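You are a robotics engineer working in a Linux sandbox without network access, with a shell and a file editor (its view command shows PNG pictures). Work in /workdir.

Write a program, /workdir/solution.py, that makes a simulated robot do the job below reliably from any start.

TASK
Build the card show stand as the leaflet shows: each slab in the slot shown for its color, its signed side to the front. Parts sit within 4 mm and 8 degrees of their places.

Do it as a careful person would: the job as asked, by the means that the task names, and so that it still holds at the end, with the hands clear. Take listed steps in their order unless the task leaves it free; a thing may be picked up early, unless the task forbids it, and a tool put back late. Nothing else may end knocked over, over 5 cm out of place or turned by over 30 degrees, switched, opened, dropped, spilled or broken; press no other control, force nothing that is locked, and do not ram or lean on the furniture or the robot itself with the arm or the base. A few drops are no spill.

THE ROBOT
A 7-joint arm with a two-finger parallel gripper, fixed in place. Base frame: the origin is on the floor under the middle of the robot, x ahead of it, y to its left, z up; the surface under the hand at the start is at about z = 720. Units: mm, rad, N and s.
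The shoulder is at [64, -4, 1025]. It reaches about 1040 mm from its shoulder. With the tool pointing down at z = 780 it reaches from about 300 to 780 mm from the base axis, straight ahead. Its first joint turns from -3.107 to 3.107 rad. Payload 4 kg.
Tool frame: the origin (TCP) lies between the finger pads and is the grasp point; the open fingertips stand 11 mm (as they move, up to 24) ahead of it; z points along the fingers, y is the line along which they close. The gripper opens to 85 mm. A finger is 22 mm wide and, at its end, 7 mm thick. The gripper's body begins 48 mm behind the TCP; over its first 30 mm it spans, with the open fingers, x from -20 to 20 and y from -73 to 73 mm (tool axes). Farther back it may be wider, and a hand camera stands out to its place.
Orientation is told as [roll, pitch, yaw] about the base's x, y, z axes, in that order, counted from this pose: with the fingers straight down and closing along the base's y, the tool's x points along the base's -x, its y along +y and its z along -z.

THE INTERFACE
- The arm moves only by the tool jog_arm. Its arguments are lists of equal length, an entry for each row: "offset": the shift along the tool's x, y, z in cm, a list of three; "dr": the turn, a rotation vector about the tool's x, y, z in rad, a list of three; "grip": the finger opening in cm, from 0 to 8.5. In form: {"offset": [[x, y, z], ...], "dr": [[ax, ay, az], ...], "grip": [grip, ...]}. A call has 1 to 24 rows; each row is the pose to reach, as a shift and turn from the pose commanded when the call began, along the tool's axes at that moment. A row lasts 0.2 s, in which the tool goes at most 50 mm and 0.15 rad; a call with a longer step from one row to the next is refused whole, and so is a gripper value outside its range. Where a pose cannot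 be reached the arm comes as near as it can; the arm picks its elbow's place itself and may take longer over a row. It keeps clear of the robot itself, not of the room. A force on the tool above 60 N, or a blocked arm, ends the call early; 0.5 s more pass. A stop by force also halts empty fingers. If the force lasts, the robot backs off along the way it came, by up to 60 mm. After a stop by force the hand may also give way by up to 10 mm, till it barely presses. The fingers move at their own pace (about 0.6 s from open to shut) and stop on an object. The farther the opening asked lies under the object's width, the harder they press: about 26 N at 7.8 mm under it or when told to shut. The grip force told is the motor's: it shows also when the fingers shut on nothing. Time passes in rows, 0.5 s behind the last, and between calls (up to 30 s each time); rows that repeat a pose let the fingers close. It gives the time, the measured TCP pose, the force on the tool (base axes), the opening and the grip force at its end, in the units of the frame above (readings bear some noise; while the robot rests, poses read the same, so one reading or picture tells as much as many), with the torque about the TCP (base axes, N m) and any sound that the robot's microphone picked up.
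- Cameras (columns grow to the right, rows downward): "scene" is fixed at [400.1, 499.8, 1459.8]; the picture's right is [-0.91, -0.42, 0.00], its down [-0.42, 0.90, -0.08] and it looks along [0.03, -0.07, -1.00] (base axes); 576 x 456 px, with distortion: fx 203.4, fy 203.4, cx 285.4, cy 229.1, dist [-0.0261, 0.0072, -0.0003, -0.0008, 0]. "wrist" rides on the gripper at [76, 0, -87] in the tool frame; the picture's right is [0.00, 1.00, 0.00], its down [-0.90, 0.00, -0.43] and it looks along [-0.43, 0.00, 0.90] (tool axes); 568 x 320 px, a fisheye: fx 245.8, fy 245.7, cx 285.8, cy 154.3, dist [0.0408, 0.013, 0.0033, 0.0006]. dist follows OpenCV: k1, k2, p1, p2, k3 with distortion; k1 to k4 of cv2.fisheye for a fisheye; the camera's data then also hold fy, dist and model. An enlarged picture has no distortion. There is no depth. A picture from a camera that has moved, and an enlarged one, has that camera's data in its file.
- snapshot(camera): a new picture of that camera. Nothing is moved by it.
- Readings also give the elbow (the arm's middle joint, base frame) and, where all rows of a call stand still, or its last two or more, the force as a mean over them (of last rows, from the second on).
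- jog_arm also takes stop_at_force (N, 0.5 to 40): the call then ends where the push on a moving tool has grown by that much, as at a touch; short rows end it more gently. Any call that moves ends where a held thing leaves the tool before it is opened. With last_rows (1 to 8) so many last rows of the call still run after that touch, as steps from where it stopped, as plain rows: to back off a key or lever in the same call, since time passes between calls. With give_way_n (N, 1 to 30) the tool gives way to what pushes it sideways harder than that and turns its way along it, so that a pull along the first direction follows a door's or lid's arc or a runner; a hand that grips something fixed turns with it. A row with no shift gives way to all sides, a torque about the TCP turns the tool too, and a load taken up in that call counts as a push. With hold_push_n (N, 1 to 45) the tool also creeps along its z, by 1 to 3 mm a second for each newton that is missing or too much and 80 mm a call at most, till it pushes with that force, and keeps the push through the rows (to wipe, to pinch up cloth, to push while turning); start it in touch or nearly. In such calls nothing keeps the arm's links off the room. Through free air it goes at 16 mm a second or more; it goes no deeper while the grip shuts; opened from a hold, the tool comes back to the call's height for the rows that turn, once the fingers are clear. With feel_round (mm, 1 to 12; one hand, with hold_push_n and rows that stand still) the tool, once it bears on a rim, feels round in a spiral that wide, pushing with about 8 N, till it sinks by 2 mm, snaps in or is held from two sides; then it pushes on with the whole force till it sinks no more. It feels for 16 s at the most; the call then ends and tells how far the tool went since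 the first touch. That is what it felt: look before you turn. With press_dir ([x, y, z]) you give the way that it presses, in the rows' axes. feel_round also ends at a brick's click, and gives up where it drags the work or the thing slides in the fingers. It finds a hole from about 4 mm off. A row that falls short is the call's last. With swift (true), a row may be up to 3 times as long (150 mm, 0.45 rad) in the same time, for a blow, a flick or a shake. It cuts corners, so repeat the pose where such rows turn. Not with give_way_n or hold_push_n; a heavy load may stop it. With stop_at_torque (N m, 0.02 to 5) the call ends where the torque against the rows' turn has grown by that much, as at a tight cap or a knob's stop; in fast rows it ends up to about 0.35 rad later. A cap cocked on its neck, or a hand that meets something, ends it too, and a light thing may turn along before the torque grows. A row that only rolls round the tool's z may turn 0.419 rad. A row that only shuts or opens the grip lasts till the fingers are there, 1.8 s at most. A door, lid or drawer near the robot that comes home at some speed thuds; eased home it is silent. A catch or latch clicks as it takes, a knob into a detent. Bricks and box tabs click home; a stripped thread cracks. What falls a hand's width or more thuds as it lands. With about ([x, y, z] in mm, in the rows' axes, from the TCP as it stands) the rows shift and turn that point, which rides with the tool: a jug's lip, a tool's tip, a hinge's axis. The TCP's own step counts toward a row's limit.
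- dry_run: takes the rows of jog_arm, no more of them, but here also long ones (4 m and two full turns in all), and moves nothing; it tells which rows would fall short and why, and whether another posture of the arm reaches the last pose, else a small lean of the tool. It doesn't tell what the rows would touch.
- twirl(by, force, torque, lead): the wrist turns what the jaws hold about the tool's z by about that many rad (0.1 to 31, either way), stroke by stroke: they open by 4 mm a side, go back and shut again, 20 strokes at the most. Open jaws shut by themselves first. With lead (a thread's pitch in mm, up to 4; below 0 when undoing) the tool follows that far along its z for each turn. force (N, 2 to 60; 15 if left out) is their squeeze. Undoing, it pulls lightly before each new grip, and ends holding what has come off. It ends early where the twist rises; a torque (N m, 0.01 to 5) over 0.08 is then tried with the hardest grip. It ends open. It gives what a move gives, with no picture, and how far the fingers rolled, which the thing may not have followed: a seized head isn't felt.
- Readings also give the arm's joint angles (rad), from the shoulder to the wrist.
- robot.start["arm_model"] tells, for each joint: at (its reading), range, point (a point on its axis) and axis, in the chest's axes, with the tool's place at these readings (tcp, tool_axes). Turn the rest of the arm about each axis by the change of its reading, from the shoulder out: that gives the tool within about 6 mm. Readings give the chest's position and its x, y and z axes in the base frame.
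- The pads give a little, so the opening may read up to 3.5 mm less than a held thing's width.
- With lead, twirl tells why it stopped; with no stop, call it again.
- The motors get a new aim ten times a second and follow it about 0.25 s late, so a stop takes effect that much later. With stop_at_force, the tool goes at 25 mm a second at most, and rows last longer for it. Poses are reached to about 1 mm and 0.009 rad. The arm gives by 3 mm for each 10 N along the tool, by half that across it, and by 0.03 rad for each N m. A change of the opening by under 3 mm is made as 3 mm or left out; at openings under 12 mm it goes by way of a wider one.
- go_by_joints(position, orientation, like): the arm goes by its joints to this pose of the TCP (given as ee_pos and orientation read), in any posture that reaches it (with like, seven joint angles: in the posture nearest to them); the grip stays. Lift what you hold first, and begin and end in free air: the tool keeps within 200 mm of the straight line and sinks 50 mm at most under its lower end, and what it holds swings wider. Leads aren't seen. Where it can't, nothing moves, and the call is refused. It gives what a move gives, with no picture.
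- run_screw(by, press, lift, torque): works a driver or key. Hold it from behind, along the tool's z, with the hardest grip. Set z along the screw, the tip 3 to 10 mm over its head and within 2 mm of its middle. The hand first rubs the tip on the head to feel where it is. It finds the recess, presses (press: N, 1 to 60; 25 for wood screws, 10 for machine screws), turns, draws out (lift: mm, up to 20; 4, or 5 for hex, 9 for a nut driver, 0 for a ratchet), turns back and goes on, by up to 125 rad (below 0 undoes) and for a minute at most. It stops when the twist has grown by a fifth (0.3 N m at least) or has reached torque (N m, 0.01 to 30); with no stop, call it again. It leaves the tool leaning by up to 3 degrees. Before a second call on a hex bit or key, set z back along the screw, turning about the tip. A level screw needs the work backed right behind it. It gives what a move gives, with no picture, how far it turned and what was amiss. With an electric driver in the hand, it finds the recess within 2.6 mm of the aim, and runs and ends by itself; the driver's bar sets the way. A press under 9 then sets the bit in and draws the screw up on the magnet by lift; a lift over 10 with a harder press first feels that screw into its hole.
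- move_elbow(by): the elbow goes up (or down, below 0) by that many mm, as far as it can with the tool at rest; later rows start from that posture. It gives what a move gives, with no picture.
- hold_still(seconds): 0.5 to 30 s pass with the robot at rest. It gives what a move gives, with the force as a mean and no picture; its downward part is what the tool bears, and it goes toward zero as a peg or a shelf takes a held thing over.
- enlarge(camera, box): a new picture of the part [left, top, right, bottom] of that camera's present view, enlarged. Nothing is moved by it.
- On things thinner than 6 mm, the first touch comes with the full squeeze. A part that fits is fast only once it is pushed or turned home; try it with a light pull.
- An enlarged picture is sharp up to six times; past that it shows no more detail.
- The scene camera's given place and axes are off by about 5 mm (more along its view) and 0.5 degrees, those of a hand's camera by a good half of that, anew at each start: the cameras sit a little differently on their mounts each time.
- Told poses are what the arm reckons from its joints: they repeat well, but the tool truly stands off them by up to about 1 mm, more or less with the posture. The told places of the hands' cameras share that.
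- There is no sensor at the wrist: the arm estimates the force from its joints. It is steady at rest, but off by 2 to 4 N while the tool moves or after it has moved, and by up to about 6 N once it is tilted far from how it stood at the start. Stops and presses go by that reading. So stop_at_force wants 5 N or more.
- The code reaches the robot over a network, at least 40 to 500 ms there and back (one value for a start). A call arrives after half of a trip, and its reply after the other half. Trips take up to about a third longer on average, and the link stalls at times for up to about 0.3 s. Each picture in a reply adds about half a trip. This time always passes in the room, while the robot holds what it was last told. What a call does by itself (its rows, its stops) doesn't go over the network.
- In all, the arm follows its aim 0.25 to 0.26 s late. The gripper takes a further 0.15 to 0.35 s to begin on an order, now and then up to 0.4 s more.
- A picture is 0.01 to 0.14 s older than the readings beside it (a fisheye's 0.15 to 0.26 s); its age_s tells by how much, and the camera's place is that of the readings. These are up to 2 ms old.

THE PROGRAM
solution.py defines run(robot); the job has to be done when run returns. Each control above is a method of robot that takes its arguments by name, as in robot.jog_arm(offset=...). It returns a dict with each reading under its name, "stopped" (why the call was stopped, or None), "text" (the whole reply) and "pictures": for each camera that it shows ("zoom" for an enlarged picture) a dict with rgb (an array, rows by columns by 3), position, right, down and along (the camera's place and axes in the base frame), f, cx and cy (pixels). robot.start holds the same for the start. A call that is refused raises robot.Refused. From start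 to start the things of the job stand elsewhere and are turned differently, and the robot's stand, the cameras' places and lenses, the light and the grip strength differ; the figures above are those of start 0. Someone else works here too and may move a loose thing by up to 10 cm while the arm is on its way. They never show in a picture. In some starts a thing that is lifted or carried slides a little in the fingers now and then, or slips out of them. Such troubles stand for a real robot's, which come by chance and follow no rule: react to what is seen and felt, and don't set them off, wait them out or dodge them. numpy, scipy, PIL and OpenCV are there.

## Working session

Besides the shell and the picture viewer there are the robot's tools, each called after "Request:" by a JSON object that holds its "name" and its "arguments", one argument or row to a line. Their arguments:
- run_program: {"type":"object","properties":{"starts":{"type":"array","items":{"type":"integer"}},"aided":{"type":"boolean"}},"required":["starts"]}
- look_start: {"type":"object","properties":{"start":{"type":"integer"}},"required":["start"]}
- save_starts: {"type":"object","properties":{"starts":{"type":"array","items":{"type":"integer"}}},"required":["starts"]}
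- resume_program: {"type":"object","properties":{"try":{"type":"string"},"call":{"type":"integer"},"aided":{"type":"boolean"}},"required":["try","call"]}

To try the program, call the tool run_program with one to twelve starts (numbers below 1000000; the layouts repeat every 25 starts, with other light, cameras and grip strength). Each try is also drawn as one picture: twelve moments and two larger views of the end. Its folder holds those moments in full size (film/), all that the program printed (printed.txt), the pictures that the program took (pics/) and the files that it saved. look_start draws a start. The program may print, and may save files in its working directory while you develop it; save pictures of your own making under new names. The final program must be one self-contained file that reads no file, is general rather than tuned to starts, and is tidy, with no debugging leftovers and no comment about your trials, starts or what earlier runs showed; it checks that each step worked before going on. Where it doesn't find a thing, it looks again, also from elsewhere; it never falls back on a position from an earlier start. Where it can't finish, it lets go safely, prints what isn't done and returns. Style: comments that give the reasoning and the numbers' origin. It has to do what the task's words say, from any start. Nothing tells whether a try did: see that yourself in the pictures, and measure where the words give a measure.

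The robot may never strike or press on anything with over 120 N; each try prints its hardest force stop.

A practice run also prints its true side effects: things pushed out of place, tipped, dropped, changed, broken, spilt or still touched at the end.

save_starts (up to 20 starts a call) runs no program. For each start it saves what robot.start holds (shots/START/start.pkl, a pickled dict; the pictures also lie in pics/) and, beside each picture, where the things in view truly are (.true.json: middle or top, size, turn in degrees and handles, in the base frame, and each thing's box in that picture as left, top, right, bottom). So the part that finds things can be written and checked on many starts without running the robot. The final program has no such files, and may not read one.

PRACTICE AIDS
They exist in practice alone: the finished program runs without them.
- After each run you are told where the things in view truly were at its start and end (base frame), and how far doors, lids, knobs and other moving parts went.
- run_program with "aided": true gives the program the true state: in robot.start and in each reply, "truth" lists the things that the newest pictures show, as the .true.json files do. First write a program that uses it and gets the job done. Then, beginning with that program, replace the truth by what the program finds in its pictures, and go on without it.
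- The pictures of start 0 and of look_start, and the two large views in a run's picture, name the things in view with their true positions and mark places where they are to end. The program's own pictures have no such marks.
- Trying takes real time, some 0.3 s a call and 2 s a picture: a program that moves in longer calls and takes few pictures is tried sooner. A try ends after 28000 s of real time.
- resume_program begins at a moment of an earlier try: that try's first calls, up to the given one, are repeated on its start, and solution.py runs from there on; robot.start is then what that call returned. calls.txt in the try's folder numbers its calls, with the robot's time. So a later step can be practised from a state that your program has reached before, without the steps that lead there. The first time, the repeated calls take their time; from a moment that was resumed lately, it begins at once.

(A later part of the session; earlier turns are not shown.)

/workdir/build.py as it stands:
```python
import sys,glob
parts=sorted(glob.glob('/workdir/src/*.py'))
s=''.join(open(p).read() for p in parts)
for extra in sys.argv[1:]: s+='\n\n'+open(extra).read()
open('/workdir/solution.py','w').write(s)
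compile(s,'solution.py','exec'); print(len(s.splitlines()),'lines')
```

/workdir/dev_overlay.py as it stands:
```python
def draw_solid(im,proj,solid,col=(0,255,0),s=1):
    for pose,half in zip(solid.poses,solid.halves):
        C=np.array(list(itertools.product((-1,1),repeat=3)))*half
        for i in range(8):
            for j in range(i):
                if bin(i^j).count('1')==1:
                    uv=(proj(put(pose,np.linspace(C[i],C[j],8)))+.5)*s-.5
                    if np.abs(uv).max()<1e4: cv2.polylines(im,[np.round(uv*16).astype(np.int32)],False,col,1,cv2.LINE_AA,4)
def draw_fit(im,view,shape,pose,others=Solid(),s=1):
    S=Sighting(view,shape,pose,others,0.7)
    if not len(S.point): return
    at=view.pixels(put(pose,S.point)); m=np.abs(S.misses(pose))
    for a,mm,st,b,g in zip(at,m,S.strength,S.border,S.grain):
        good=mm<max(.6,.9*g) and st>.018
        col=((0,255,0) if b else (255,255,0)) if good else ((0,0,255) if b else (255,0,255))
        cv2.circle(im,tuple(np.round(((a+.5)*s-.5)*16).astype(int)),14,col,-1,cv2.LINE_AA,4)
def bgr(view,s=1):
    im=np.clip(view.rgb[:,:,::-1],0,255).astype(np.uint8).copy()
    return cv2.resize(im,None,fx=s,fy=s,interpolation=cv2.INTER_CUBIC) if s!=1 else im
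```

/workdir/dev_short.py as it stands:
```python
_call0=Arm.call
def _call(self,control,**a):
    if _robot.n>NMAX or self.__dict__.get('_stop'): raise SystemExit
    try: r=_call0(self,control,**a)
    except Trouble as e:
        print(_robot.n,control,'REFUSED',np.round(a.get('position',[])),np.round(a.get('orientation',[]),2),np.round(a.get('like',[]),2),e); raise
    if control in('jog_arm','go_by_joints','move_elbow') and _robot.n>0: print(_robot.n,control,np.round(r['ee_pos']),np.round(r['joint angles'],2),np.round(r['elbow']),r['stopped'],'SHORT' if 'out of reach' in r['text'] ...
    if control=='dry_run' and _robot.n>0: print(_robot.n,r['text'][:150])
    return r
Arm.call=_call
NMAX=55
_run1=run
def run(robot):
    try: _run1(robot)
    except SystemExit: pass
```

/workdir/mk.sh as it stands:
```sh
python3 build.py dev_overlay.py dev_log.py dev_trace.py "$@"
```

Request:
{"name": "run_program", "arguments": {
  "starts": [321,571,21,418,419,405],
  "aided": true
}}

```text
start 321: the program ran to its end; ended at 0 s after 0 calls; force stops 0; side effects: none; picture: runs/047_start321/film.png
truly, at the start (base frame, mm): display base middle [525.0, 357.0, 732.0], turned 161.0 degrees; short post middle [349.0, 612.0, 766.0], turned -45.0 degrees; short post middle [307.0, 655.0, 766.0], turned -45.0 degrees; slotted rail middle [234.0, 540.0, 751.0], turned -45.0 degrees; tall post middle [391.0, 570.0, 799.0], turned -45.0 degrees; tall post middle [264.0, 697.0, 799.0], turned -45.0 degrees; slotted rail middle [282.0, 588.0, 751.0], turned -45.0 degrees; autograph slab middle [763.0, 15.0, 794.0], turned -61.0 degrees; autograph slab middle [769.0, 137.0, 794.0], turned 119.0 degrees; autograph slab middle [707.0, -17.0, 794.0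], turned 119.0 degrees; autograph slab middle [820.0, 46.0, 794.0], turned -61.0 degrees; autograph slab middle [656.0, 73.0, 794.0], turned -61.0 degrees; autograph slab middle [712.0, 105.0, 794.0], turned -61.0 degrees; sorting block middle [738.0, 60.0, 734.0], turned -61.0 degrees
truly, at the end (base frame, mm): display base middle [525.0, 357.0, 732.0], turned 161.0 degrees; short post middle [349.0, 612.0, 766.0], turned -45.0 degrees; short post middle [307.0, 655.0, 766.0], turned -45.0 degrees; slotted rail middle [234.0, 540.0, 751.0], turned -45.0 degrees; tall post middle [391.0, 570.0, 799.0], turned -45.0 degrees; tall post middle [264.0, 697.0, 799.0], turned -45.0 degrees; slotted rail middle [282.0, 588.0, 751.0], turned -45.0 degrees; autograph slab middle [763.0, 15.0, 794.0], turned -61.0 degrees; autograph slab middle [769.0, 137.0, 794.0], turned 119.0 degrees; autograph slab middle [707.0, -17.0, 794.0], turned 119.0 degrees; autograph slab middle [820.0, 46.0, 794.0], turned -61.0 degrees; autograph slab middle [656.0, 73.0, 794.0], turned -61.0 degrees; autograph slab middle [712.0, 105.0, 794.0], turned -61.0 degrees; sorting block middle [738.0, 60.0, 734.0], turned -61.0 degrees
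    0 #0 Traceback (most recent call last):
  File "solution.py", line 2700, in run
    try: _run(_robot)
         ~~~~^^^^^^^^
  File "solution.py", line 2541, in run
    missing = builder.build()
  File "solution.py", line 2517, in build
    self.survey(around)
    ~~~~~~~~~~~^^^^^^^^
  File "solution.py", line 2630, in g
    try: r=f(self,*a,**k)
           ~^^^^^^^^^^^^^
  File "solution.py", line 2650, in g
    def g(self,*a,**k): _state(self,name); return f(self,*a,**k)
                                                  ~^^^^^^^^^^^^^
  File "solution.py", line 2046, in survey
    views += self.sweep(bearings, side)
             ~~~~~~~~~~^^^^^^^^^^^^^^^^
  File "solution.py", line 1841, in sweep
    self.travel(camera_at(eye, bearing + np.pi + side * np.pi / 2, 0.2))
    ~~~~~~~~~~~^^^^^^^^^^^^^^^^^^^^^^^^^^^^^^^^^^^^^^^^^^^^^^^^^^^^^^^^^
  File "solution.py", line 1831, in travel
    self.arm.go(self.cross_to(within_reach(goal, self.tip(), 1)))
                ~~~~~~~~~~~~~^^^^^^^^^^^^^^^^^^^^^^^^^^^^^^^^^^^
  File "solution.py", line 1821, in cross_to
    if not arm.can_go(*ways):
           ~~~~~~~~~~^^^^^^^
  File "solution.py", line 2662, in can_go
    if not r or _robot.n<3: _say('  can_go',r,_robot.lastreply['text'][:170],np.array(self.joints))
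                                              ~~~~~~~~~~~~~~~~^^^^^^^^
TypeError: 'function' object is not subscriptable

    0 #0 done, real 0 s, cpu 1 s

start 571: the program ran to its end; ended at 0 s after 0 calls; force stops 0; side effects: none; picture: runs/047_start571/film.png
truly, at the start (base frame, mm): display base middle [525.0, 357.0, 732.0], turned 161.0 degrees; short post middle [349.0, 612.0, 766.0], turned -45.0 degrees; short post middle [307.0, 655.0, 766.0], turned -45.0 degrees; slotted rail middle [234.0, 540.0, 751.0], turned -45.0 degrees; tall post middle [391.0, 570.0, 799.0], turned -45.0 degrees; tall post middle [264.0, 697.0, 799.0], turned -45.0 degrees; slotted rail middle [282.0, 588.0, 751.0], turned -45.0 degrees; autograph slab middle [763.0, 15.0, 794.0], turned -61.0 degrees; autograph slab middle [769.0, 137.0, 794.0], turned 119.0 degrees; autograph slab middle [707.0, -17.0, 794.0], turned 119.0 degrees; autograph slab middle [820.0, 46.0, 794.0], turned -61.0 degrees; autograph slab middle [656.0, 73.0, 794.0], turned -61.0 degrees; autograph slab middle [712.0, 105.0, 794.0], turned -61.0 degrees; sorting block middle [738.0, 60.0, 734.0], turned -61.0 degrees
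truly, at the end (base frame, mm): display base middle [525.0, 357.0, 732.0], turned 161.0 degrees; short post middle [349.0, 612.0, 766.0], turned -45.0 degrees; short post middle [307.0, 655.0, 766.0], turned -45.0 degrees; slotted rail middle [234.0, 540.0, 751.0], turned -45.0 degrees; tall post middle [391.0, 570.0, 799.0], turned -45.0 degrees; tall post middle [264.0, 697.0, 799.0], turned -45.0 degrees; slotted rail middle [282.0, 588.0, 751.0], turned -45.0 degrees; autograph slab middle [763.0, 15.0, 794.0], turned -61.0 degrees; autograph slab middle [769.0, 137.0, 794.0], turned 119.0 degrees; autograph slab middle [707.0, -17.0, 794.0], turned 119.0 degrees; autograph slab middle [820.0, 46.0, 794.0], turned -61.0 degrees; autograph slab middle [656.0, 73.0, 794.0], turned -61.0 degrees; autograph slab middle [712.0, 105.0, 794.0], turned -61.0 degrees; sorting block middle [738.0, 60.0, 734.0], turned -61.0 degrees
    0 #0 Traceback (most recent call last):
  File "solution.py", line 2700, in run
    try: _run(_robot)
         ~~~~^^^^^^^^
  File "solution.py", line 2541, in run
    missing = builder.build()
  File "solution.py", line 2517, in build
    self.survey(around)
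    ~~~~~~~~~~~^^^^^^^^
  File "solution.py", line 2630, in g
    try: r=f(self,*a,**k)
           ~^^^^^^^^^^^^^
  File "solution.py", line 2650, in g
    def g(self,*a,**k): _state(self,name); return f(self,*a,**k)
                                                  ~^^^^^^^^^^^^^
  File "solution.py", line 2046, in survey
    views += self.sweep(bearings, side)
             ~~~~~~~~~~^^^^^^^^^^^^^^^^
  File "solution.py", line 1841, in sweep
    self.travel(camera_at(eye, bearing + np.pi + side * np.pi / 2, 0.2))
    ~~~~~~~~~~~^^^^^^^^^^^^^^^^^^^^^^^^^^^^^^^^^^^^^^^^^^^^^^^^^^^^^^^^^
  File "solution.py", line 1831, in travel
    self.arm.go(self.cross_to(within_reach(goal, self.tip(), 1)))
                ~~~~~~~~~~~~~^^^^^^^^^^^^^^^^^^^^^^^^^^^^^^^^^^^
  File "solution.py", line 1821, in cross_to
    if not arm.can_go(*ways):
           ~~~~~~~~~~^^^^^^^
  File "solution.py", line 2662, in can_go
    if not r or _robot.n<3: _say('  can_go',r,_robot.lastreply['text'][:170],np.array(self.joints))
                                              ~~~~~~~~~~~~~~~~^^^^^^^^
TypeError: 'function' object is not subscriptable

    0 #0 done, real 0 s, cpu 1 s

start 21: the program ran to its end; ended at 0 s after 0 calls; force stops 0; side effects: none; picture: runs/047_start21/film.png
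truly, at the start (base frame, mm): display base middle [525.0, 357.0, 732.0], turned 161.0 degrees; short post middle [349.0, 612.0, 766.0], turned -45.0 degrees; short post middle [307.0, 655.0, 766.0], turned -45.0 degrees; slotted rail middle [234.0, 540.0, 751.0], turned -45.0 degrees; tall post middle [391.0, 570.0, 799.0], turned -45.0 degrees; tall post middle [264.0, 697.0, 799.0], turned -45.0 degrees; slotted rail middle [282.0, 588.0, 751.0], turned -45.0 degrees; autograph slab middle [763.0, 15.0, 794.0], turned -61.0 degrees; autograph slab middle [769.0, 137.0, 794.0], turned 119.0 degrees; autograph slab middle [707.0, -17.0, 794.0], turned 119.0 degrees; autograph slab middle [820.0, 46.0, 794.0], turned -61.0 degrees; autograph slab middle [656.0, 73.0, 794.0], turned -61.0 degrees; autograph slab middle [712.0, 105.0, 794.0], turned -61.0 degrees; sorting block middle [738.0, 60.0, 734.0], turned -61.0 degrees
truly, at the end (base frame, mm): display base middle [525.0, 357.0, 732.0], turned 161.0 degrees; short post middle [349.0, 612.0, 766.0], turned -45.0 degrees; short post middle [307.0, 655.0, 766.0], turned -45.0 degrees; slotted rail middle [234.0, 540.0, 751.0], turned -45.0 degrees; tall post middle [391.0, 570.0, 799.0], turned -45.0 degrees; tall post middle [264.0, 697.0, 799.0], turned -45.0 degrees; slotted rail middle [282.0, 588.0, 751.0], turned -45.0 degrees; autograph slab middle [763.0, 15.0, 794.0], turned -61.0 degrees; autograph slab middle [769.0, 137.0, 794.0], turned 119.0 degrees; autograph slab middle [707.0, -17.0, 794.0], turned 119.0 degrees; autograph slab middle [820.0, 46.0, 794.0], turned -61.0 degrees; autograph slab middle [656.0, 73.0, 794.0], turned -61.0 degrees; autograph slab middle [712.0, 105.0, 794.0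], turned -61.0 degrees; sorting block middle [738.0, 60.0, 734.0], turned -61.0 degrees
    0 #0 Traceback (most recent call last):
  File "solution.py", line 2700, in run
    try: _run(_robot)
         ~~~~^^^^^^^^
  File "solution.py", line 2541, in run
    missing = builder.build()
  File "solution.py", line 2517, in build
    self.survey(around)
    ~~~~~~~~~~~^^^^^^^^
  File "solution.py", line 2630, in g
    try: r=f(self,*a,**k)
           ~^^^^^^^^^^^^^
  File "solution.py", line 2650, in g
    def g(self,*a,**k): _state(self,name); return f(self,*a,**k)
                                                  ~^^^^^^^^^^^^^
  File "solution.py", line 2046, in survey
    views += self.sweep(bearings, side)
             ~~~~~~~~~~^^^^^^^^^^^^^^^^
  File "solution.py", line 1841, in sweep
    self.travel(camera_at(eye, bearing + np.pi + side * np.pi / 2, 0.2))
    ~~~~~~~~~~~^^^^^^^^^^^^^^^^^^^^^^^^^^^^^^^^^^^^^^^^^^^^^^^^^^^^^^^^^
  File "solution.py", line 1831, in travel
    self.arm.go(self.cross_to(within_reach(goal, self.tip(), 1)))
                ~~~~~~~~~~~~~^^^^^^^^^^^^^^^^^^^^^^^^^^^^^^^^^^^
  File "solution.py", line 1821, in cross_to
    if not arm.can_go(*ways):
           ~~~~~~~~~~^^^^^^^
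  File "solution.py", line 2662, in can_go
    if not r or _robot.n<3: _say('  can_go',r,_robot.lastreply['text'][:170],np.array(self.joints))
                                              ~~~~~~~~~~~~~~~~^^^^^^^^
TypeError: 'function' object is not subscriptable

    0 #0 done, real 0 s, cpu 1 s

start 418: the program ran to its end; ended at 0 s after 0 calls; force stops 0; side effects: none; picture: runs/047_start418/film.png
truly, at the start (base frame, mm): display base middle [517.0, 328.0, 732.0], turned -96.0 degrees; short post middle [330.0, 610.0, 766.0], turned -45.0 degrees; short post middle [287.0, 652.0, 766.0], turned -45.0 degrees; slotted rail middle [215.0, 537.0, 751.0], turned -45.0 degrees; tall post middle [372.0, 567.0, 799.0], turned -45.0 degrees; tall post middle [245.0, 694.0, 799.0], turned -45.0 degrees; slotted rail middle [263.0, 585.0, 751.0], turned -45.0 degrees; autograph slab middle [782.0, 13.0, 794.0], turned -49.0 degrees; autograph slab middle [763.0, 134.0, 794.0], turned 131.0 degrees; autograph slab middle [733.0, -30.0, 794.0], turned 131.0 degrees; autograph slab middle [831.0, 55.0, 794.0], turned -49.0 degrees; autograph slab middle [665.0, 49.0, 794.0], turned -49.0 degrees; autograph slab middle [714.0, 91.0, 794.0], turned -49.0 degrees; sorting block middle [748.0, 52.0, 734.0], turned -49.0 degrees
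truly, at the end (base frame, mm): display base middle [517.0, 328.0, 732.0], turned -96.0 degrees; short post middle [330.0, 610.0, 766.0], turned -45.0 degrees; short post middle [287.0, 652.0, 766.0], turned -45.0 degrees; slotted rail middle [215.0, 537.0, 751.0], turned -45.0 degrees; tall post middle [372.0, 567.0, 799.0], turned -45.0 degrees; tall post middle [245.0, 694.0, 799.0], turned -45.0 degrees; slotted rail middle [263.0, 585.0, 751.0], turned -45.0 degrees; autograph slab middle [782.0, 13.0, 794.0], turned -49.0 degrees; autograph slab middle [763.0, 134.0, 794.0], turned 131.0 degrees; autograph slab middle [733.0, -30.0, 794.0], turned 131.0 degrees; autograph slab middle [831.0, 55.0, 794.0], turned -49.0 degrees; autograph slab middle [665.0, 49.0, 794.0], turned -49.0 degrees; autograph slab middle [714.0, 91.0, 794.0], turned -49.0 degrees; sorting block middle [748.0, 52.0, 734.0], turned -49.0 degrees
    0 #0 Traceback (most recent call last):
  File "solution.py", line 2700, in run
    try: _run(_robot)
         ~~~~^^^^^^^^
  File "solution.py", line 2541, in run
    missing = builder.build()
  File "solution.py", line 2517, in build
    self.survey(around)
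    ~~~~~~~~~~~^^^^^^^^
  File "solution.py", line 2630, in g
    try: r=f(self,*a,**k)
           ~^^^^^^^^^^^^^
  File "solution.py", line 2650, in g
    def g(self,*a,**k): _state(self,name); return f(self,*a,**k)
                                                  ~^^^^^^^^^^^^^
  File "solution.py", line 2046, in survey
    views += self.sweep(bearings, side)
             ~~~~~~~~~~^^^^^^^^^^^^^^^^
  File "solution.py", line 1841, in sweep
    self.travel(camera_at(eye, bearing + np.pi + side * np.pi / 2, 0.2))
    ~~~~~~~~~~~^^^^^^^^^^^^^^^^^^^^^^^^^^^^^^^^^^^^^^^^^^^^^^^^^^^^^^^^^
  File "solution.py", line 1831, in travel
    self.arm.go(self.cross_to(within_reach(goal, self.tip(), 1)))
                ~~~~~~~~~~~~~^^^^^^^^^^^^^^^^^^^^^^^^^^^^^^^^^^^
  File "solution.py", line 1821, in cross_to
    if not arm.can_go(*ways):
           ~~~~~~~~~~^^^^^^^
  File "solution.py", line 2662, in can_go
    if not r or _robot.n<3: _say('  can_go',r,_robot.lastreply['text'][:170],np.array(self.joints))
                                              ~~~~~~~~~~~~~~~~^^^^^^^^
TypeError: 'function' object is not subscriptable

    0 #0 done, real 0 s, cpu 1 s

start 419: the program ran to its end; ended at 0 s after 0 calls; force stops 0; side effects: none; picture: runs/047_start419/film.png
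truly, at the start (base frame, mm): display base middle [562.0, 376.0, 732.0], turned -67.0 degrees; short post middle [384.0, 639.0, 766.0], turned -46.0 degrees; short post middle [343.0, 682.0, 766.0], turned -46.0 degrees; slotted rail middle [267.0, 569.0, 751.0], turned -46.0 degrees; tall post middle [426.0, 595.0, 799.0], turned -46.0 degrees; tall post middle [302.0, 726.0, 799.0], turned -46.0 degrees; slotted rail middle [317.0, 616.0, 751.0], turned -46.0 degrees; autograph slab middle [756.0, 70.0, 794.0], turned -57.0 degrees; autograph slab middle [754.0, 192.0, 794.0], turned 123.0 degrees; autograph slab middle [701.0, 35.0, 794.0], turned 123.0 degrees; autograph slab middle [810.0, 105.0, 794.0], turned -57.0 degrees; autograph slab middle [645.0, 122.0, 794.0], turned -57.0 degrees; autograph slab middle [700.0, 157.0, 794.0], turned -57.0 degrees; sorting block middle [728.0, 114.0, 734.0], turned -57.0 degrees
truly, at the end (base frame, mm): display base middle [562.0, 376.0, 732.0], turned -67.0 degrees; short post middle [384.0, 639.0, 766.0], turned -46.0 degrees; short post middle [343.0, 682.0, 766.0], turned -46.0 degrees; slotted rail middle [267.0, 569.0, 751.0], turned -46.0 degrees; tall post middle [426.0, 595.0, 799.0], turned -46.0 degrees; tall post middle [302.0, 726.0, 799.0], turned -46.0 degrees; slotted rail middle [317.0, 616.0, 751.0], turned -46.0 degrees; autograph slab middle [756.0, 70.0, 794.0], turned -57.0 degrees; autograph slab middle [754.0, 192.0, 794.0], turned 123.0 degrees; autograph slab middle [701.0, 35.0, 794.0], turned 123.0 degrees; autograph slab middle [810.0, 105.0, 794.0], turned -57.0 degrees; autograph slab middle [645.0, 122.0, 794.0], turned -57.0 degrees; autograph slab middle [700.0, 157.0, 794.0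], turned -57.0 degrees; sorting block middle [728.0, 114.0, 734.0], turned -57.0 degrees
    0 #0 Traceback (most recent call last):
  File "solution.py", line 2700, in run
    try: _run(_robot)
         ~~~~^^^^^^^^
  File "solution.py", line 2541, in run
    missing = builder.build()
  File "solution.py", line 2517, in build
    self.survey(around)
    ~~~~~~~~~~~^^^^^^^^
  File "solution.py", line 2630, in g
    try: r=f(self,*a,**k)
           ~^^^^^^^^^^^^^
  File "solution.py", line 2650, in g
    def g(self,*a,**k): _state(self,name); return f(self,*a,**k)
                                                  ~^^^^^^^^^^^^^
  File "solution.py", line 2046, in survey
    views += self.sweep(bearings, side)
             ~~~~~~~~~~^^^^^^^^^^^^^^^^
  File "solution.py", line 1841, in sweep
    self.travel(camera_at(eye, bearing + np.pi + side * np.pi / 2, 0.2))
    ~~~~~~~~~~~^^^^^^^^^^^^^^^^^^^^^^^^^^^^^^^^^^^^^^^^^^^^^^^^^^^^^^^^^
  File "solution.py", line 1831, in travel
    self.arm.go(self.cross_to(within_reach(goal, self.tip(), 1)))
                ~~~~~~~~~~~~~^^^^^^^^^^^^^^^^^^^^^^^^^^^^^^^^^^^
  File "solution.py", line 1821, in cross_to
    if not arm.can_go(*ways):
           ~~~~~~~~~~^^^^^^^
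  File "solution.py", line 2662, in can_go
    if not r or _robot.n<3: _say('  can_go',r,_robot.lastreply['text'][:170],np.array(self.joints))
                                              ~~~~~~~~~~~~~~~~^^^^^^^^
TypeError: 'function' object is not subscriptable

    0 #0 done, real 0 s, cpu 1 s

start 405: the program ran to its end; ended at 0 s after 0 calls; force stops 0; side effects: none; picture: runs/047_start405/film.png
truly, at the start (base frame, mm): display base middle [455.0, 338.0, 732.0], turned 163.0 degrees; short post middle [279.0, 594.0, 766.0], turned -43.0 degrees; short post middle [236.0, 635.0, 766.0], turned -43.0 degrees; slotted rail middle [167.0, 517.0, 751.0], turned -43.0 degrees; tall post middle [323.0, 553.0, 799.0], turned -43.0 degrees; tall post middle [192.0, 676.0, 799.0], turned -43.0 degrees; slotted rail middle [213.0, 567.0, 751.0], turned -43.0 degrees; autograph slab middle [687.0, 45.0, 794.0], turned -42.0 degrees; autograph slab middle [653.0, 163.0, 794.0], turned 138.0 degrees; autograph slab middle [644.0, -4.0, 794.0], turned 138.0 degrees; autograph slab middle [731.0, 93.0, 794.0], turned -42.0 degrees; autograph slab middle [566.0, 66.0, 794.0], turned -42.0 degrees; autograph slab middle [610.0, 114.0, 794.0], turned -42.0 degrees; sorting block middle [648.0, 80.0, 734.0], turned -42.0 degrees
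truly, at the end (base frame, mm): display base middle [455.0, 338.0, 732.0], turned 163.0 degrees; short post middle [279.0, 594.0, 766.0], turned -43.0 degrees; short post middle [236.0, 635.0, 766.0], turned -43.0 degrees; slotted rail middle [167.0, 517.0, 751.0], turned -43.0 degrees; tall post middle [323.0, 553.0, 799.0], turned -43.0 degrees; tall post middle [192.0, 676.0, 799.0], turned -43.0 degrees; slotted rail middle [213.0, 567.0, 751.0], turned -43.0 degrees; autograph slab middle [687.0, 45.0, 794.0], turned -42.0 degrees; autograph slab middle [653.0, 163.0, 794.0], turned 138.0 degrees; autograph slab middle [644.0, -4.0, 794.0], turned 138.0 degrees; autograph slab middle [731.0, 93.0, 794.0], turned -42.0 degrees; autograph slab middle [566.0, 66.0, 794.0], turned -42.0 degrees; autograph slab middle [610.0, 114.0, 794.0], turned -42.0 degrees; sorting block middle [648.0, 80.0, 734.0], turned -42.0 degrees
    0 #0 Traceback (most recent call last):
  File "solution.py", line 2700, in run
    try: _run(_robot)
         ~~~~^^^^^^^^
  File "solution.py", line 2541, in run
    missing = builder.build()
  File "solution.py", line 2517, in build
    self.survey(around)
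    ~~~~~~~~~~~^^^^^^^^
  File "solution.py", line 2630, in g
    try: r=f(self,*a,**k)
           ~^^^^^^^^^^^^^
  File "solution.py", line 2650, in g
    def g(self,*a,**k): _state(self,name); return f(self,*a,**k)
                                                  ~^^^^^^^^^^^^^
  File "solution.py", line 2046, in survey
    views += self.sweep(bearings, side)
             ~~~~~~~~~~^^^^^^^^^^^^^^^^
  File "solution.py", line 1841, in sweep
    self.travel(camera_at(eye, bearing + np.pi + side * np.pi / 2, 0.2))
    ~~~~~~~~~~~^^^^^^^^^^^^^^^^^^^^^^^^^^^^^^^^^^^^^^^^^^^^^^^^^^^^^^^^^
  File "solution.py", line 1831, in travel
    self.arm.go(self.cross_to(within_reach(goal, self.tip(), 1)))
                ~~~~~~~~~~~~~^^^^^^^^^^^^^^^^^^^^^^^^^^^^^^^^^^^
  File "solution.py", line 1821, in cross_to
    if not arm.can_go(*ways):
           ~~~~~~~~~~^^^^^^^
  File "solution.py", line 2662, in can_go
    if not r or _robot.n<3: _say('  can_go',r,_robot.lastreply['text'][:170],np.array(self.joints))
                                              ~~~~~~~~~~~~~~~~^^^^^^^^
TypeError: 'function' object is not subscriptable

    0 #0 done, real 0 s, cpu 1 s
```

```bash
cd /workdir && grep -n "lastreply" dev_*.py && sed -i "s/_robot.lastreply\['text'\]\[:170\]/(_robot.lastreply['text'][:170] if _robot.n else '')/" dev_trace.py dev_log.py dev_overlay.py && grep -n "lastreply" dev_*.py && sh mk.sh dev_short.py
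```

```text
dev_log.py:16:            rep=getattr(s.r,name)(**kw); s.n+=1; s.put(name,kw,rep); s.lastreply=rep
dev_trace.py:60:    if not r or _robot.n<3: _say('  can_go',r,_robot.lastreply['text'][:170],np.array(self.joints))
dev_log.py:16:            rep=getattr(s.r,name)(**kw); s.n+=1; s.put(name,kw,rep); s.lastreply=rep
dev_trace.py:60:    if not r or _robot.n<3: _say('  can_go',r,(_robot.lastreply['text'][:170] if _robot.n else ''),np.array(self.joints))
2729 lines
```

Request:
{"name": "run_program", "arguments": {
  "starts": [321,571,418,405],
  "aided": true
}}

```text
start 321: the program ran to its end; ended at 122 s after 56 calls; force stops 0; side effects: none; picture: runs/048_start321/film.png
truly, at the start (base frame, mm): display base middle [525.0, 357.0, 732.0], turned 161.0 degrees; short post middle [349.0, 612.0, 766.0], turned -45.0 degrees; short post middle [307.0, 655.0, 766.0], turned -45.0 degrees; slotted rail middle [234.0, 540.0, 751.0], turned -45.0 degrees; tall post middle [391.0, 570.0, 799.0], turned -45.0 degrees; tall post middle [264.0, 697.0, 799.0], turned -45.0 degrees; slotted rail middle [282.0, 588.0, 751.0], turned -45.0 degrees; autograph slab middle [763.0, 15.0, 794.0], turned -61.0 degrees; autograph slab middle [769.0, 137.0, 794.0], turned 119.0 degrees; autograph slab middle [707.0, -17.0, 794.0], turned 119.0 degrees; autograph slab middle [820.0, 46.0, 794.0], turned -61.0 degrees; autograph slab middle [656.0, 73.0, 794.0], turned -61.0 degrees; autograph slab middle [712.0, 105.0, 794.0], turned -61.0 degrees; sorting block middle [738.0, 60.0, 734.0], turned -61.0 degrees
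truly, at the end (base frame, mm): display base middle [525.0, 357.0, 732.0], turned 161.0 degrees; short post middle [349.0, 612.0, 766.0], turned -45.0 degrees; short post middle [307.0, 655.0, 766.0], turned -45.0 degrees; slotted rail middle [234.0, 540.0, 751.0], turned -45.0 degrees; tall post middle [391.0, 570.0, 799.0], turned -45.0 degrees; tall post middle [264.0, 697.0, 799.0], turned -45.0 degrees; slotted rail middle [282.0, 588.0, 751.0], turned -45.0 degrees; autograph slab middle [763.0, 15.0, 794.0], turned -61.0 degrees; autograph slab middle [769.0, 137.0, 794.0], turned 119.0 degrees; autograph slab middle [707.0, -17.0, 794.0], turned 119.0 degrees; autograph slab middle [820.0, 46.0, 794.0], turned -61.0 degrees; autograph slab middle [656.0, 73.0, 794.0], turned -61.0 degrees; autograph slab middle [712.0, 105.0, 794.0], turned -61.0 degrees; foam block middle [281.0, 587.0, 730.0], turned -45.0 degrees
m [ 620.  -58. 1090.] [-0.44  0.74 -0.67  0.76  0.24  1.74  1.52] [ 312. -127. 1337.] None  []
8 jog_arm [ 620.  -58. 1084.] [-0.45  0.74 -0.67  0.78  0.24  1.72  1.52] [ 311. -128. 1337.] None  []
10 every row is in reach
11 jog_arm [ 613.  105. 1085.] [-0.18  0.75 -0.73  0.78  0.28  1.72  1.48] [ 339.  -57. 1335.] None  []
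13 every row is in reach
14 jog_arm [ 565.  260. 1084.] [ 0.1   0.76 -0.75  0.78  0.3   1.71  1.45] [ 345.   23. 1333.] None  []
16 every row is in reach
17 jog_arm [ 479.  398. 1085.] [ 0.4   0.79 -0.81  0.73  0.35  1.74  1.41] [ 337.  108. 1323.] None  []
19 every row is in reach
20 jog_arm [ 360.  508. 1085.] [ 0.71  0.84 -0.81  0.63  0.38  1.78  1.4 ] [ 299.  197. 1310.] None  []
22 every row is in reach
23 jog_arm [ 216.  584. 1085.] [ 1.02  0.88 -0.8   0.53  0.41  1.83  1.41] [ 234.  270. 1297.] None  []
25 every row is in reach
26 jog_arm [ 591.  330. 1085.] [ 0.34  0.92 -0.78  0.41  0.47  1.86  2.09] [ 376.  103. 1282.] None  []
27 jog_arm [593. 331. 988.] [ 0.36  1.07 -0.74  0.42  0.47  1.86  2.11] [ 406.  121. 1231.] None  []
29 every row is in reach
30 jog_arm [537. 287. 988.] [ 0.08  0.68 -0.69  1.24  0.24  1.25  1.  ] [ 322.   13. 1354.] None  []
32 every row is in reach
33 jog_arm [564. 378. 994.] [ 0.6   1.08 -0.29  0.27  0.24  1.95 -0.09] [ 368.  205. 1225.] None  []
35 every row is in reach
36 jog_arm [407. 273. 992.] [ 0.28  0.09 -0.44  2.13  0.25  0.4  -0.33] [  96.    4. 1444.] None  []
37 jog_arm [407. 273. 950.] [ 0.42  0.17 -0.32  2.22  0.52  0.25 -0.6 ] [ 124.   23. 1440.] None  []
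39 every row is in reach
40 jog_arm [512. 364. 997.] [ 0.59  0.7  -0.19  1.    0.12  1.44 -1.26] [ 289.  146. 1346.] None  []
42 every row is in reach
43 jog_arm [532. 422. 996.] [ 0.81  1.05  0.1   0.31  0.05  1.92 -2.34] [ 316.  260. 1234.] None  []
44 jog_arm [531. 422. 988.] [ 0.81  1.07  0.1   0.29  0.05  1.93 -2.35] [ 320.  263. 1226.] None  []
46 every row is in reach
47 jog_arm [ 242.  608. 1085.] [ 1.35  0.89  0.04  0.34  0.11  1.87 -2.06] [ 136.  319. 1288.] None  []
48 jog_arm [-142.  605. 1086.] [ 1.92  0.97 -0.6   0.25  0.74  1.96 -1.84] [ -52.  326. 1266.] None  []
50 every row is in reach
51 jog_arm [  20.  622. 1086.] [ 1.66  0.97 -0.64  0.26  0.77  2.   -1.86] [  37.  344. 1266.] None  []
53 every row is in reach
54 jog_arm [ 180.  596. 1085.] [ 1.35  0.92 -0.68  0.38  0.75  1.98 -1.92] [ 139.  323. 1282.] None  []
55 jog_arm [ 180.  596. 1085.] [ 1.35  0.92 -0.68  0.38  0.75  1.98 -1.92] [ 139.  323. 1282.] None  []

start 571: the program ran to its end; ended at 128 s after 56 calls; force stops 0; side effects: none; picture: runs/048_start571/film.png
truly, at the start (base frame, mm): display base middle [525.0, 357.0, 732.0], turned 161.0 degrees; short post middle [349.0, 612.0, 766.0], turned -45.0 degrees; short post middle [307.0, 655.0, 766.0], turned -45.0 degrees; slotted rail middle [234.0, 540.0, 751.0], turned -45.0 degrees; tall post middle [391.0, 570.0, 799.0], turned -45.0 degrees; tall post middle [264.0, 697.0, 799.0], turned -45.0 degrees; slotted rail middle [282.0, 588.0, 751.0], turned -45.0 degrees; autograph slab middle [763.0, 15.0, 794.0], turned -61.0 degrees; autograph slab middle [769.0, 137.0, 794.0], turned 119.0 degrees; autograph slab middle [707.0, -17.0, 794.0], turned 119.0 degrees; autograph slab middle [820.0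, 46.0, 794.0], turned -61.0 degrees; autograph slab middle [656.0, 73.0, 794.0], turned -61.0 degrees; autograph slab middle [712.0, 105.0, 794.0], turned -61.0 degrees; sorting block middle [738.0, 60.0, 734.0], turned -61.0 degrees
truly, at the end (base frame, mm): display base middle [525.0, 357.0, 732.0], turned 161.0 degrees; short post middle [349.0, 612.0, 766.0], turned -45.0 degrees; short post middle [307.0, 655.0, 766.0], turned -45.0 degrees; slotted rail middle [234.0, 540.0, 751.0], turned -45.0 degrees; tall post middle [391.0, 570.0, 799.0], turned -45.0 degrees; tall post middle [264.0, 697.0, 799.0], turned -45.0 degrees; slotted rail middle [282.0, 588.0, 751.0], turned -45.0 degrees; autograph slab middle [763.0, 15.0, 794.0], turned -61.0 degrees; autograph slab middle [769.0, 137.0, 794.0], turned 119.0 degrees; autograph slab middle [707.0, -17.0, 794.0], turned 119.0 degrees; autograph slab middle [820.0, 46.0, 794.0], turned -61.0 degrees; autograph slab middle [656.0, 73.0, 794.0], turned -61.0 degrees; autograph slab middle [712.0, 105.0, 794.0], turned -61.0 degrees; foam block middle [281.0, 587.0, 730.0], turned -45.0 degrees; card show stand leaflet middle [776.0, 671.0, 853.0], turned -51.0 degrees
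. -120. 1342.] None  []
10 every row is in reach
11 jog_arm [ 614.  106. 1084.] [-0.14  0.73 -0.63  0.79  0.21  1.71  1.52] [ 334.  -47. 1341.] None  []
13 every row is in reach
14 jog_arm [ 564.  261. 1084.] [ 0.13  0.75 -0.69  0.78  0.26  1.71  1.47] [ 342.   29. 1336.] None  []
16 every row is in reach
17 jog_arm [ 477.  398. 1084.] [ 0.42  0.78 -0.71  0.73  0.28  1.73  1.44] [ 329.  114. 1328.] None  []
19 every row is in reach
20 jog_arm [ 357.  508. 1084.] [ 0.73  0.81 -0.73  0.66  0.32  1.76  1.43] [ 291.  196. 1317.] None  []
22 every row is in reach
23 jog_arm [ 213.  584. 1084.] [ 1.04  0.87 -0.73  0.54  0.35  1.82  1.43] [ 227.  270. 1301.] None  []
25 every row is in reach
26 jog_arm [ 586.  335. 1084.] [ 0.35  0.91 -0.72  0.43  0.41  1.85  2.09] [ 371.  105. 1288.] None  []
27 jog_arm [586. 336. 981.] [ 0.36  1.04 -0.69  0.48  0.42  1.81  2.11] [ 401.  121. 1239.] None  []
29 every row is in reach
30 jog_arm [532. 291. 981.] [ 0.12  0.66 -0.61  1.27  0.2   1.21  1.03] [ 314.   24. 1360.] None  []
32 every row is in reach
33 jog_arm [557. 383. 987.] [ 0.62  1.08 -0.22  0.28  0.18  1.94 -0.09] [ 365.  210. 1225.] None  []
35 every row is in reach
36 jog_arm [402. 276. 986.] [ 0.4   0.09 -0.34  2.16  0.28  0.36 -0.36] [  95.    8. 1444.] None  []
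37 jog_arm [402. 276. 944.] [ 0.53  0.17 -0.21  2.24  0.5   0.21 -0.59] [ 123.   30. 1440.] None  []
39 every row is in reach
40 jog_arm [505. 368. 990.] [ 0.64  0.7  -0.12  1.04  0.08  1.42 -1.24] [ 280.  155. 1348.] None  []
42 every row is in reach
43 jog_arm [524. 427. 990.] [ 0.84  1.02  0.17  0.39  0.    1.86 -2.33] [ 305.  264. 1243.] None  []
44 jog_arm [524. 426. 981.] [ 0.84  1.03  0.17  0.39 -0.    1.86 -2.33] [ 307.  265. 1238.] None  []
46 every row is in reach
47 jog_arm [618. 130. 980.] [-0.48  0.66 -0.8   1.49  0.05  0.85 -0.24] [ 282. -125. 1360.] None  []
48 jog_arm [ 579. -109.  975.] [-1.29  1.34 -1.47  1.41  0.26  1.11  1.39] [ 162. -395. 1128.] None  []
49 move_elbow [ 580. -108.  976.] [-0.96  0.87 -0.44  1.42 -0.76  1.32  2.15] [ 238. -265. 1299.] None  []
50 jog_arm [ 580. -108.  914.] [-0.96  0.97 -0.43  1.45 -0.74  1.24  2.25] [ 254. -286. 1264.] None  []
52 every row is in reach
53 jog_arm [580. 293. 925.] [ 0.6   0.6   0.42  1.59 -0.85  0.86  0.32] [ 263.  131. 1369.] None  []
54 jog_arm [389. 569. 927.] [ 1.27  1.02  0.78  0.73 -0.64  1.56 -1.57] [ 172.  342. 1243.] None  []
55 jog_arm [388. 569. 907.] [ 1.28  1.03  0.77  0.78 -0.64  1.52 -1.56] [ 169.  346. 1239.] None  []

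start 418: the program ran to its end; ended at 118 s after 56 calls; force stops 0; side effects: none; picture: runs/048_start418/film.png
truly, at the start (base frame, mm): display base middle [517.0, 328.0, 732.0], turned -96.0 degrees; short post middle [330.0, 610.0, 766.0], turned -45.0 degrees; short post middle [287.0, 652.0, 766.0], turned -45.0 degrees; slotted rail middle [215.0, 537.0, 751.0], turned -45.0 degrees; tall post middle [372.0, 567.0, 799.0], turned -45.0 degrees; tall post middle [245.0, 694.0, 799.0], turned -45.0 degrees; slotted rail middle [263.0, 585.0, 751.0], turned -45.0 degrees; autograph slab middle [782.0, 13.0, 794.0], turned -49.0 degrees; autograph slab middle [763.0, 134.0, 794.0], turned 131.0 degrees; autograph slab middle [733.0, -30.0, 794.0], turned 131.0 degrees; autograph slab middle [831.0, 55.0, 794.0], turned -49.0 degrees; autograph slab middle [665.0, 49.0, 794.0], turned -49.0 degrees; autograph slab middle [714.0, 91.0, 794.0], turned -49.0 degrees; sorting block middle [748.0, 52.0, 734.0], turned -49.0 degrees
truly, at the end (base frame, mm): display base middle [517.0, 328.0, 732.0], turned -96.0 degrees; short post middle [330.0, 610.0, 766.0], turned -45.0 degrees; short post middle [287.0, 652.0, 766.0], turned -45.0 degrees; slotted rail middle [215.0, 537.0, 751.0], turned -45.0 degrees; tall post middle [372.0, 567.0, 799.0], turned -45.0 degrees; tall post middle [245.0, 694.0, 799.0], turned -45.0 degrees; slotted rail middle [263.0, 585.0, 751.0], turned -45.0 degrees; autograph slab middle [763.0, 134.0, 794.0], turned 131.0 degrees; autograph slab middle [665.0, 49.0, 794.0], turned -49.0 degrees; autograph slab middle [714.0, 91.0, 794.0], turned -49.0 degrees; foam block middle [262.0, 584.0, 730.0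], turned -45.0 degrees
.  -97. 1350.] None  []
10 every row is in reach
11 jog_arm [ 614.  105. 1085.] [-0.08  0.7  -0.41  0.79  0.06  1.7   1.59] [ 327.  -27. 1349.] None  []
13 every row is in reach
14 jog_arm [ 566.  260. 1085.] [ 0.19  0.71 -0.47  0.77  0.1   1.7   1.55] [ 330.   47. 1344.] None  []
16 every row is in reach
17 jog_arm [ 480.  398. 1085.] [ 0.48  0.75 -0.51  0.71  0.14  1.73  1.51] [ 315.  127. 1335.] None  []
19 every row is in reach
20 jog_arm [ 361.  509. 1085.] [ 0.77  0.79 -0.54  0.65  0.18  1.75  1.49] [ 277.  201. 1324.] None  []
22 every row is in reach
23 jog_arm [ 217.  584. 1085.] [ 1.07  0.84 -0.56  0.53  0.22  1.81  1.48] [ 215.  271. 1307.] None  []
25 every row is in reach
26 jog_arm [ 580.  300. 1085.] [ 0.34  0.88 -0.52  0.44  0.25  1.91  2.14] [ 366.  101. 1295.] None  []
27 jog_arm [580. 301. 983.] [ 0.28  0.94 -0.58  0.68  0.29  1.7   2.12] [ 387.   87. 1274.] None  []
29 every row is in reach
30 jog_arm [523. 258. 983.] [ 0.15  0.56 -0.42  1.36  0.04  1.17  1.14] [ 282.   27. 1381.] None  []
32 every row is in reach
33 jog_arm [553. 349. 989.] [ 0.6   1.05 -0.06  0.34  0.04  1.98 -0.06] [ 365.  201. 1234.] None  []
35 every row is in reach
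36 jog_arm [393. 248. 988.] [ 0.59  0.02 -0.1   2.22  0.2   0.37 -0.3 ] [  69.    0. 1445.] None  []
37 jog_arm [394. 248. 945.] [ 0.65  0.11 -0.05  2.3   0.39  0.2  -0.5 ] [ 100.   23. 1443.] None  []
39 every row is in reach
40 jog_arm [500. 336. 992.] [ 0.68  0.63  0.06  1.15 -0.04  1.37 -1.16] [ 255.  151. 1366.] None  []
42 every row is in reach
43 jog_arm [521. 394. 991.] [ 0.86  0.93  0.34  0.6  -0.13  1.78 -2.29] [ 285.  253. 1274.] None  []
44 jog_arm [521. 393. 983.] [ 0.87  0.93  0.34  0.63 -0.13  1.75 -2.29] [ 284.  254. 1275.] None  []
46 every row is in reach
47 jog_arm [620. 106. 982.] [-0.49  0.64 -0.73  1.47 -0.03  0.89 -0.16] [ 276. -124. 1364.] None  []
48 jog_arm [ 588. -135.  977.] [-1.27  1.29 -1.36  1.31  0.13  1.18  1.5 ] [ 169. -387. 1149.] None  []
49 move_elbow [ 588. -134.  977.] [-0.98  0.91 -0.45  1.32 -0.72  1.36  2.11] [ 239. -278. 1285.] None  []
50 jog_arm [ 588. -134.  915.] [-0.97  1.   -0.43  1.36 -0.71  1.29  2.21] [ 255. -295. 1253.] None  []
52 every row is in reach
53 jog_arm [583. 288. 925.] [ 0.58  0.6   0.4   1.59 -0.83  0.85  0.3 ] [ 265.  126. 1370.] None  []
54 jog_arm [374. 567. 928.] [ 1.32  0.99  0.78  0.8  -0.63  1.53 -1.58] [ 156.  340. 1253.] None  []
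55 jog_arm [373. 566. 909.] [ 1.33  1.    0.78  0.84 -0.63  1.48 -1.57] [ 153.  344. 1249.] None  []

start 405: the program ran to its end; ended at 126 s after 56 calls; force stops 0; side effects: none; picture: runs/048_start405/film.png
truly, at the start (base frame, mm): display base middle [455.0, 338.0, 732.0], turned 163.0 degrees; short post middle [279.0, 594.0, 766.0], turned -43.0 degrees; short post middle [236.0, 635.0, 766.0], turned -43.0 degrees; slotted rail middle [167.0, 517.0, 751.0], turned -43.0 degrees; tall post middle [323.0, 553.0, 799.0], turned -43.0 degrees; tall post middle [192.0, 676.0, 799.0], turned -43.0 degrees; slotted rail middle [213.0, 567.0, 751.0], turned -43.0 degrees; autograph slab middle [687.0, 45.0, 794.0], turned -42.0 degrees; autograph slab middle [653.0, 163.0, 794.0], turned 138.0 degrees; autograph slab middle [644.0, -4.0, 794.0], turned 138.0 degrees; autograph slab middle [731.0, 93.0, 794.0], turned -42.0 degrees; autograph slab middle [566.0, 66.0, 794.0], turned -42.0 degrees; autograph slab middle [610.0, 114.0, 794.0], turned -42.0 degrees; sorting block middle [648.0, 80.0, 734.0], turned -42.0 degrees
truly, at the end (base frame, mm): display base middle [455.0, 338.0, 732.0], turned 163.0 degrees; short post middle [279.0, 594.0, 766.0], turned -43.0 degrees; short post middle [236.0, 635.0, 766.0], turned -43.0 degrees; slotted rail middle [167.0, 517.0, 751.0], turned -43.0 degrees; tall post middle [323.0, 553.0, 799.0], turned -43.0 degrees; tall post middle [192.0, 676.0, 799.0], turned -43.0 degrees; slotted rail middle [213.0, 567.0, 751.0], turned -43.0 degrees; autograph slab middle [687.0, 45.0, 794.0], turned -42.0 degrees; autograph slab middle [653.0, 163.0, 794.0], turned 138.0 degrees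; autograph slab middle [644.0, -4.0, 794.0], turned 138.0 degrees; autograph slab middle [731.0, 93.0, 794.0], turned -42.0 degrees; autograph slab middle [566.0, 66.0, 794.0], turned -42.0 degrees; autograph slab middle [610.0, 114.0, 794.0], turned -42.0 degrees; foam block middle [212.0, 566.0, 730.0], turned -43.0 degrees; card show stand leaflet middle [738.0, 670.0, 853.0], turned -35.0 degrees
. -113. 1344.] None  []
10 every row is in reach
11 jog_arm [ 613.  105. 1084.] [-0.13  0.72 -0.56  0.79  0.16  1.7   1.54] [ 332.  -42. 1343.] None  []
13 every row is in reach
14 jog_arm [ 565.  261. 1084.] [ 0.15  0.74 -0.6   0.77  0.19  1.71  1.5 ] [ 338.   36. 1339.] None  []
16 every row is in reach
17 jog_arm [ 478.  398. 1085.] [ 0.43  0.77 -0.67  0.73  0.25  1.72  1.46] [ 326.  115. 1330.] None  []
19 every row is in reach
20 jog_arm [ 359.  508. 1085.] [ 0.74  0.81 -0.69  0.64  0.29  1.77  1.44] [ 289.  198. 1317.] None  []
22 every row is in reach
23 jog_arm [ 215.  585. 1086.] [ 1.04  0.86 -0.69  0.53  0.32  1.82  1.44] [ 226.  269. 1302.] None  []
25 every row is in reach
26 jog_arm [ 521.  316. 1084.] [ 0.32  0.83 -0.73  0.61  0.35  1.9   2.06] [ 355.   90. 1311.] None  []
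27 jog_arm [520. 315. 981.] [ 0.23  0.85 -0.73  0.96  0.34  1.58  2.03] [ 367.   65. 1305.] None  []
29 every row is in reach
30 jog_arm [467. 269. 982.] [ 0.1   0.49 -0.55  1.52  0.08  1.11  1.11] [ 256.   14. 1397.] None  []
32 every row is in reach
33 jog_arm [490. 362. 987.] [ 0.64  0.89 -0.17  0.71  0.1   1.8  -0.11] [ 325.  189. 1291.] None  []
35 every row is in reach
36 jog_arm [337. 250. 986.] [ 0.53 -0.08 -0.24  2.31  0.15  0.37 -0.27] [  33.  -22. 1444.] None  []
37 jog_arm [337. 249. 944.] [ 0.52  0.02 -0.28  2.4   0.47  0.2  -0.59] [  70.   -1. 1445.] None  []
39 every row is in reach
40 jog_arm [438. 344. 990.] [ 0.66  0.53 -0.12  1.33  0.06  1.29 -1.25] [ 230.  127. 1388.] None  []
42 every row is in reach
43 jog_arm [455. 403. 990.] [ 0.94  0.78  0.2   0.88  0.    1.63 -2.36] [ 240.  238. 1322.] None  []
44 jog_arm [455. 404. 982.] [ 0.94  0.79  0.2   0.9   0.    1.61 -2.36] [ 240.  239. 1321.] None  []
46 every row is in reach
47 jog_arm [544. 109. 981.] [-0.74  0.57 -1.01  1.74  0.07  0.76 -0.23] [ 221. -156. 1381.] None  []
48 jog_arm [ 490. -117.  975.] [-1.51  1.4  -1.6   1.64  0.36  1.12  1.3 ] [  72. -413. 1103.] None  []
49 move_elbow [ 490. -117.  976.] [-1.14  0.78 -0.47  1.66 -0.72  1.32  2.29] [ 175. -269. 1327.] None  []
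50 jog_arm [ 490. -116.  914.] [-1.14  0.89 -0.45  1.68 -0.7   1.22  2.38] [ 192. -298. 1292.] None  []
52 every row is in reach
53 jog_arm [518. 273. 924.] [ 0.59  0.47  0.36  1.82 -0.84  0.74  0.41] [ 224.  104. 1398.] None  []
54 jog_arm [323. 553. 927.] [ 1.49  0.93  0.92  1.02 -0.7   1.47 -1.44] [  95.  338. 1273.] None  []
55 jog_arm [323. 553. 908.] [ 1.49  0.94  0.91  1.06 -0.7   1.42 -1.43] [  95.  342. 1267.] None  []
```

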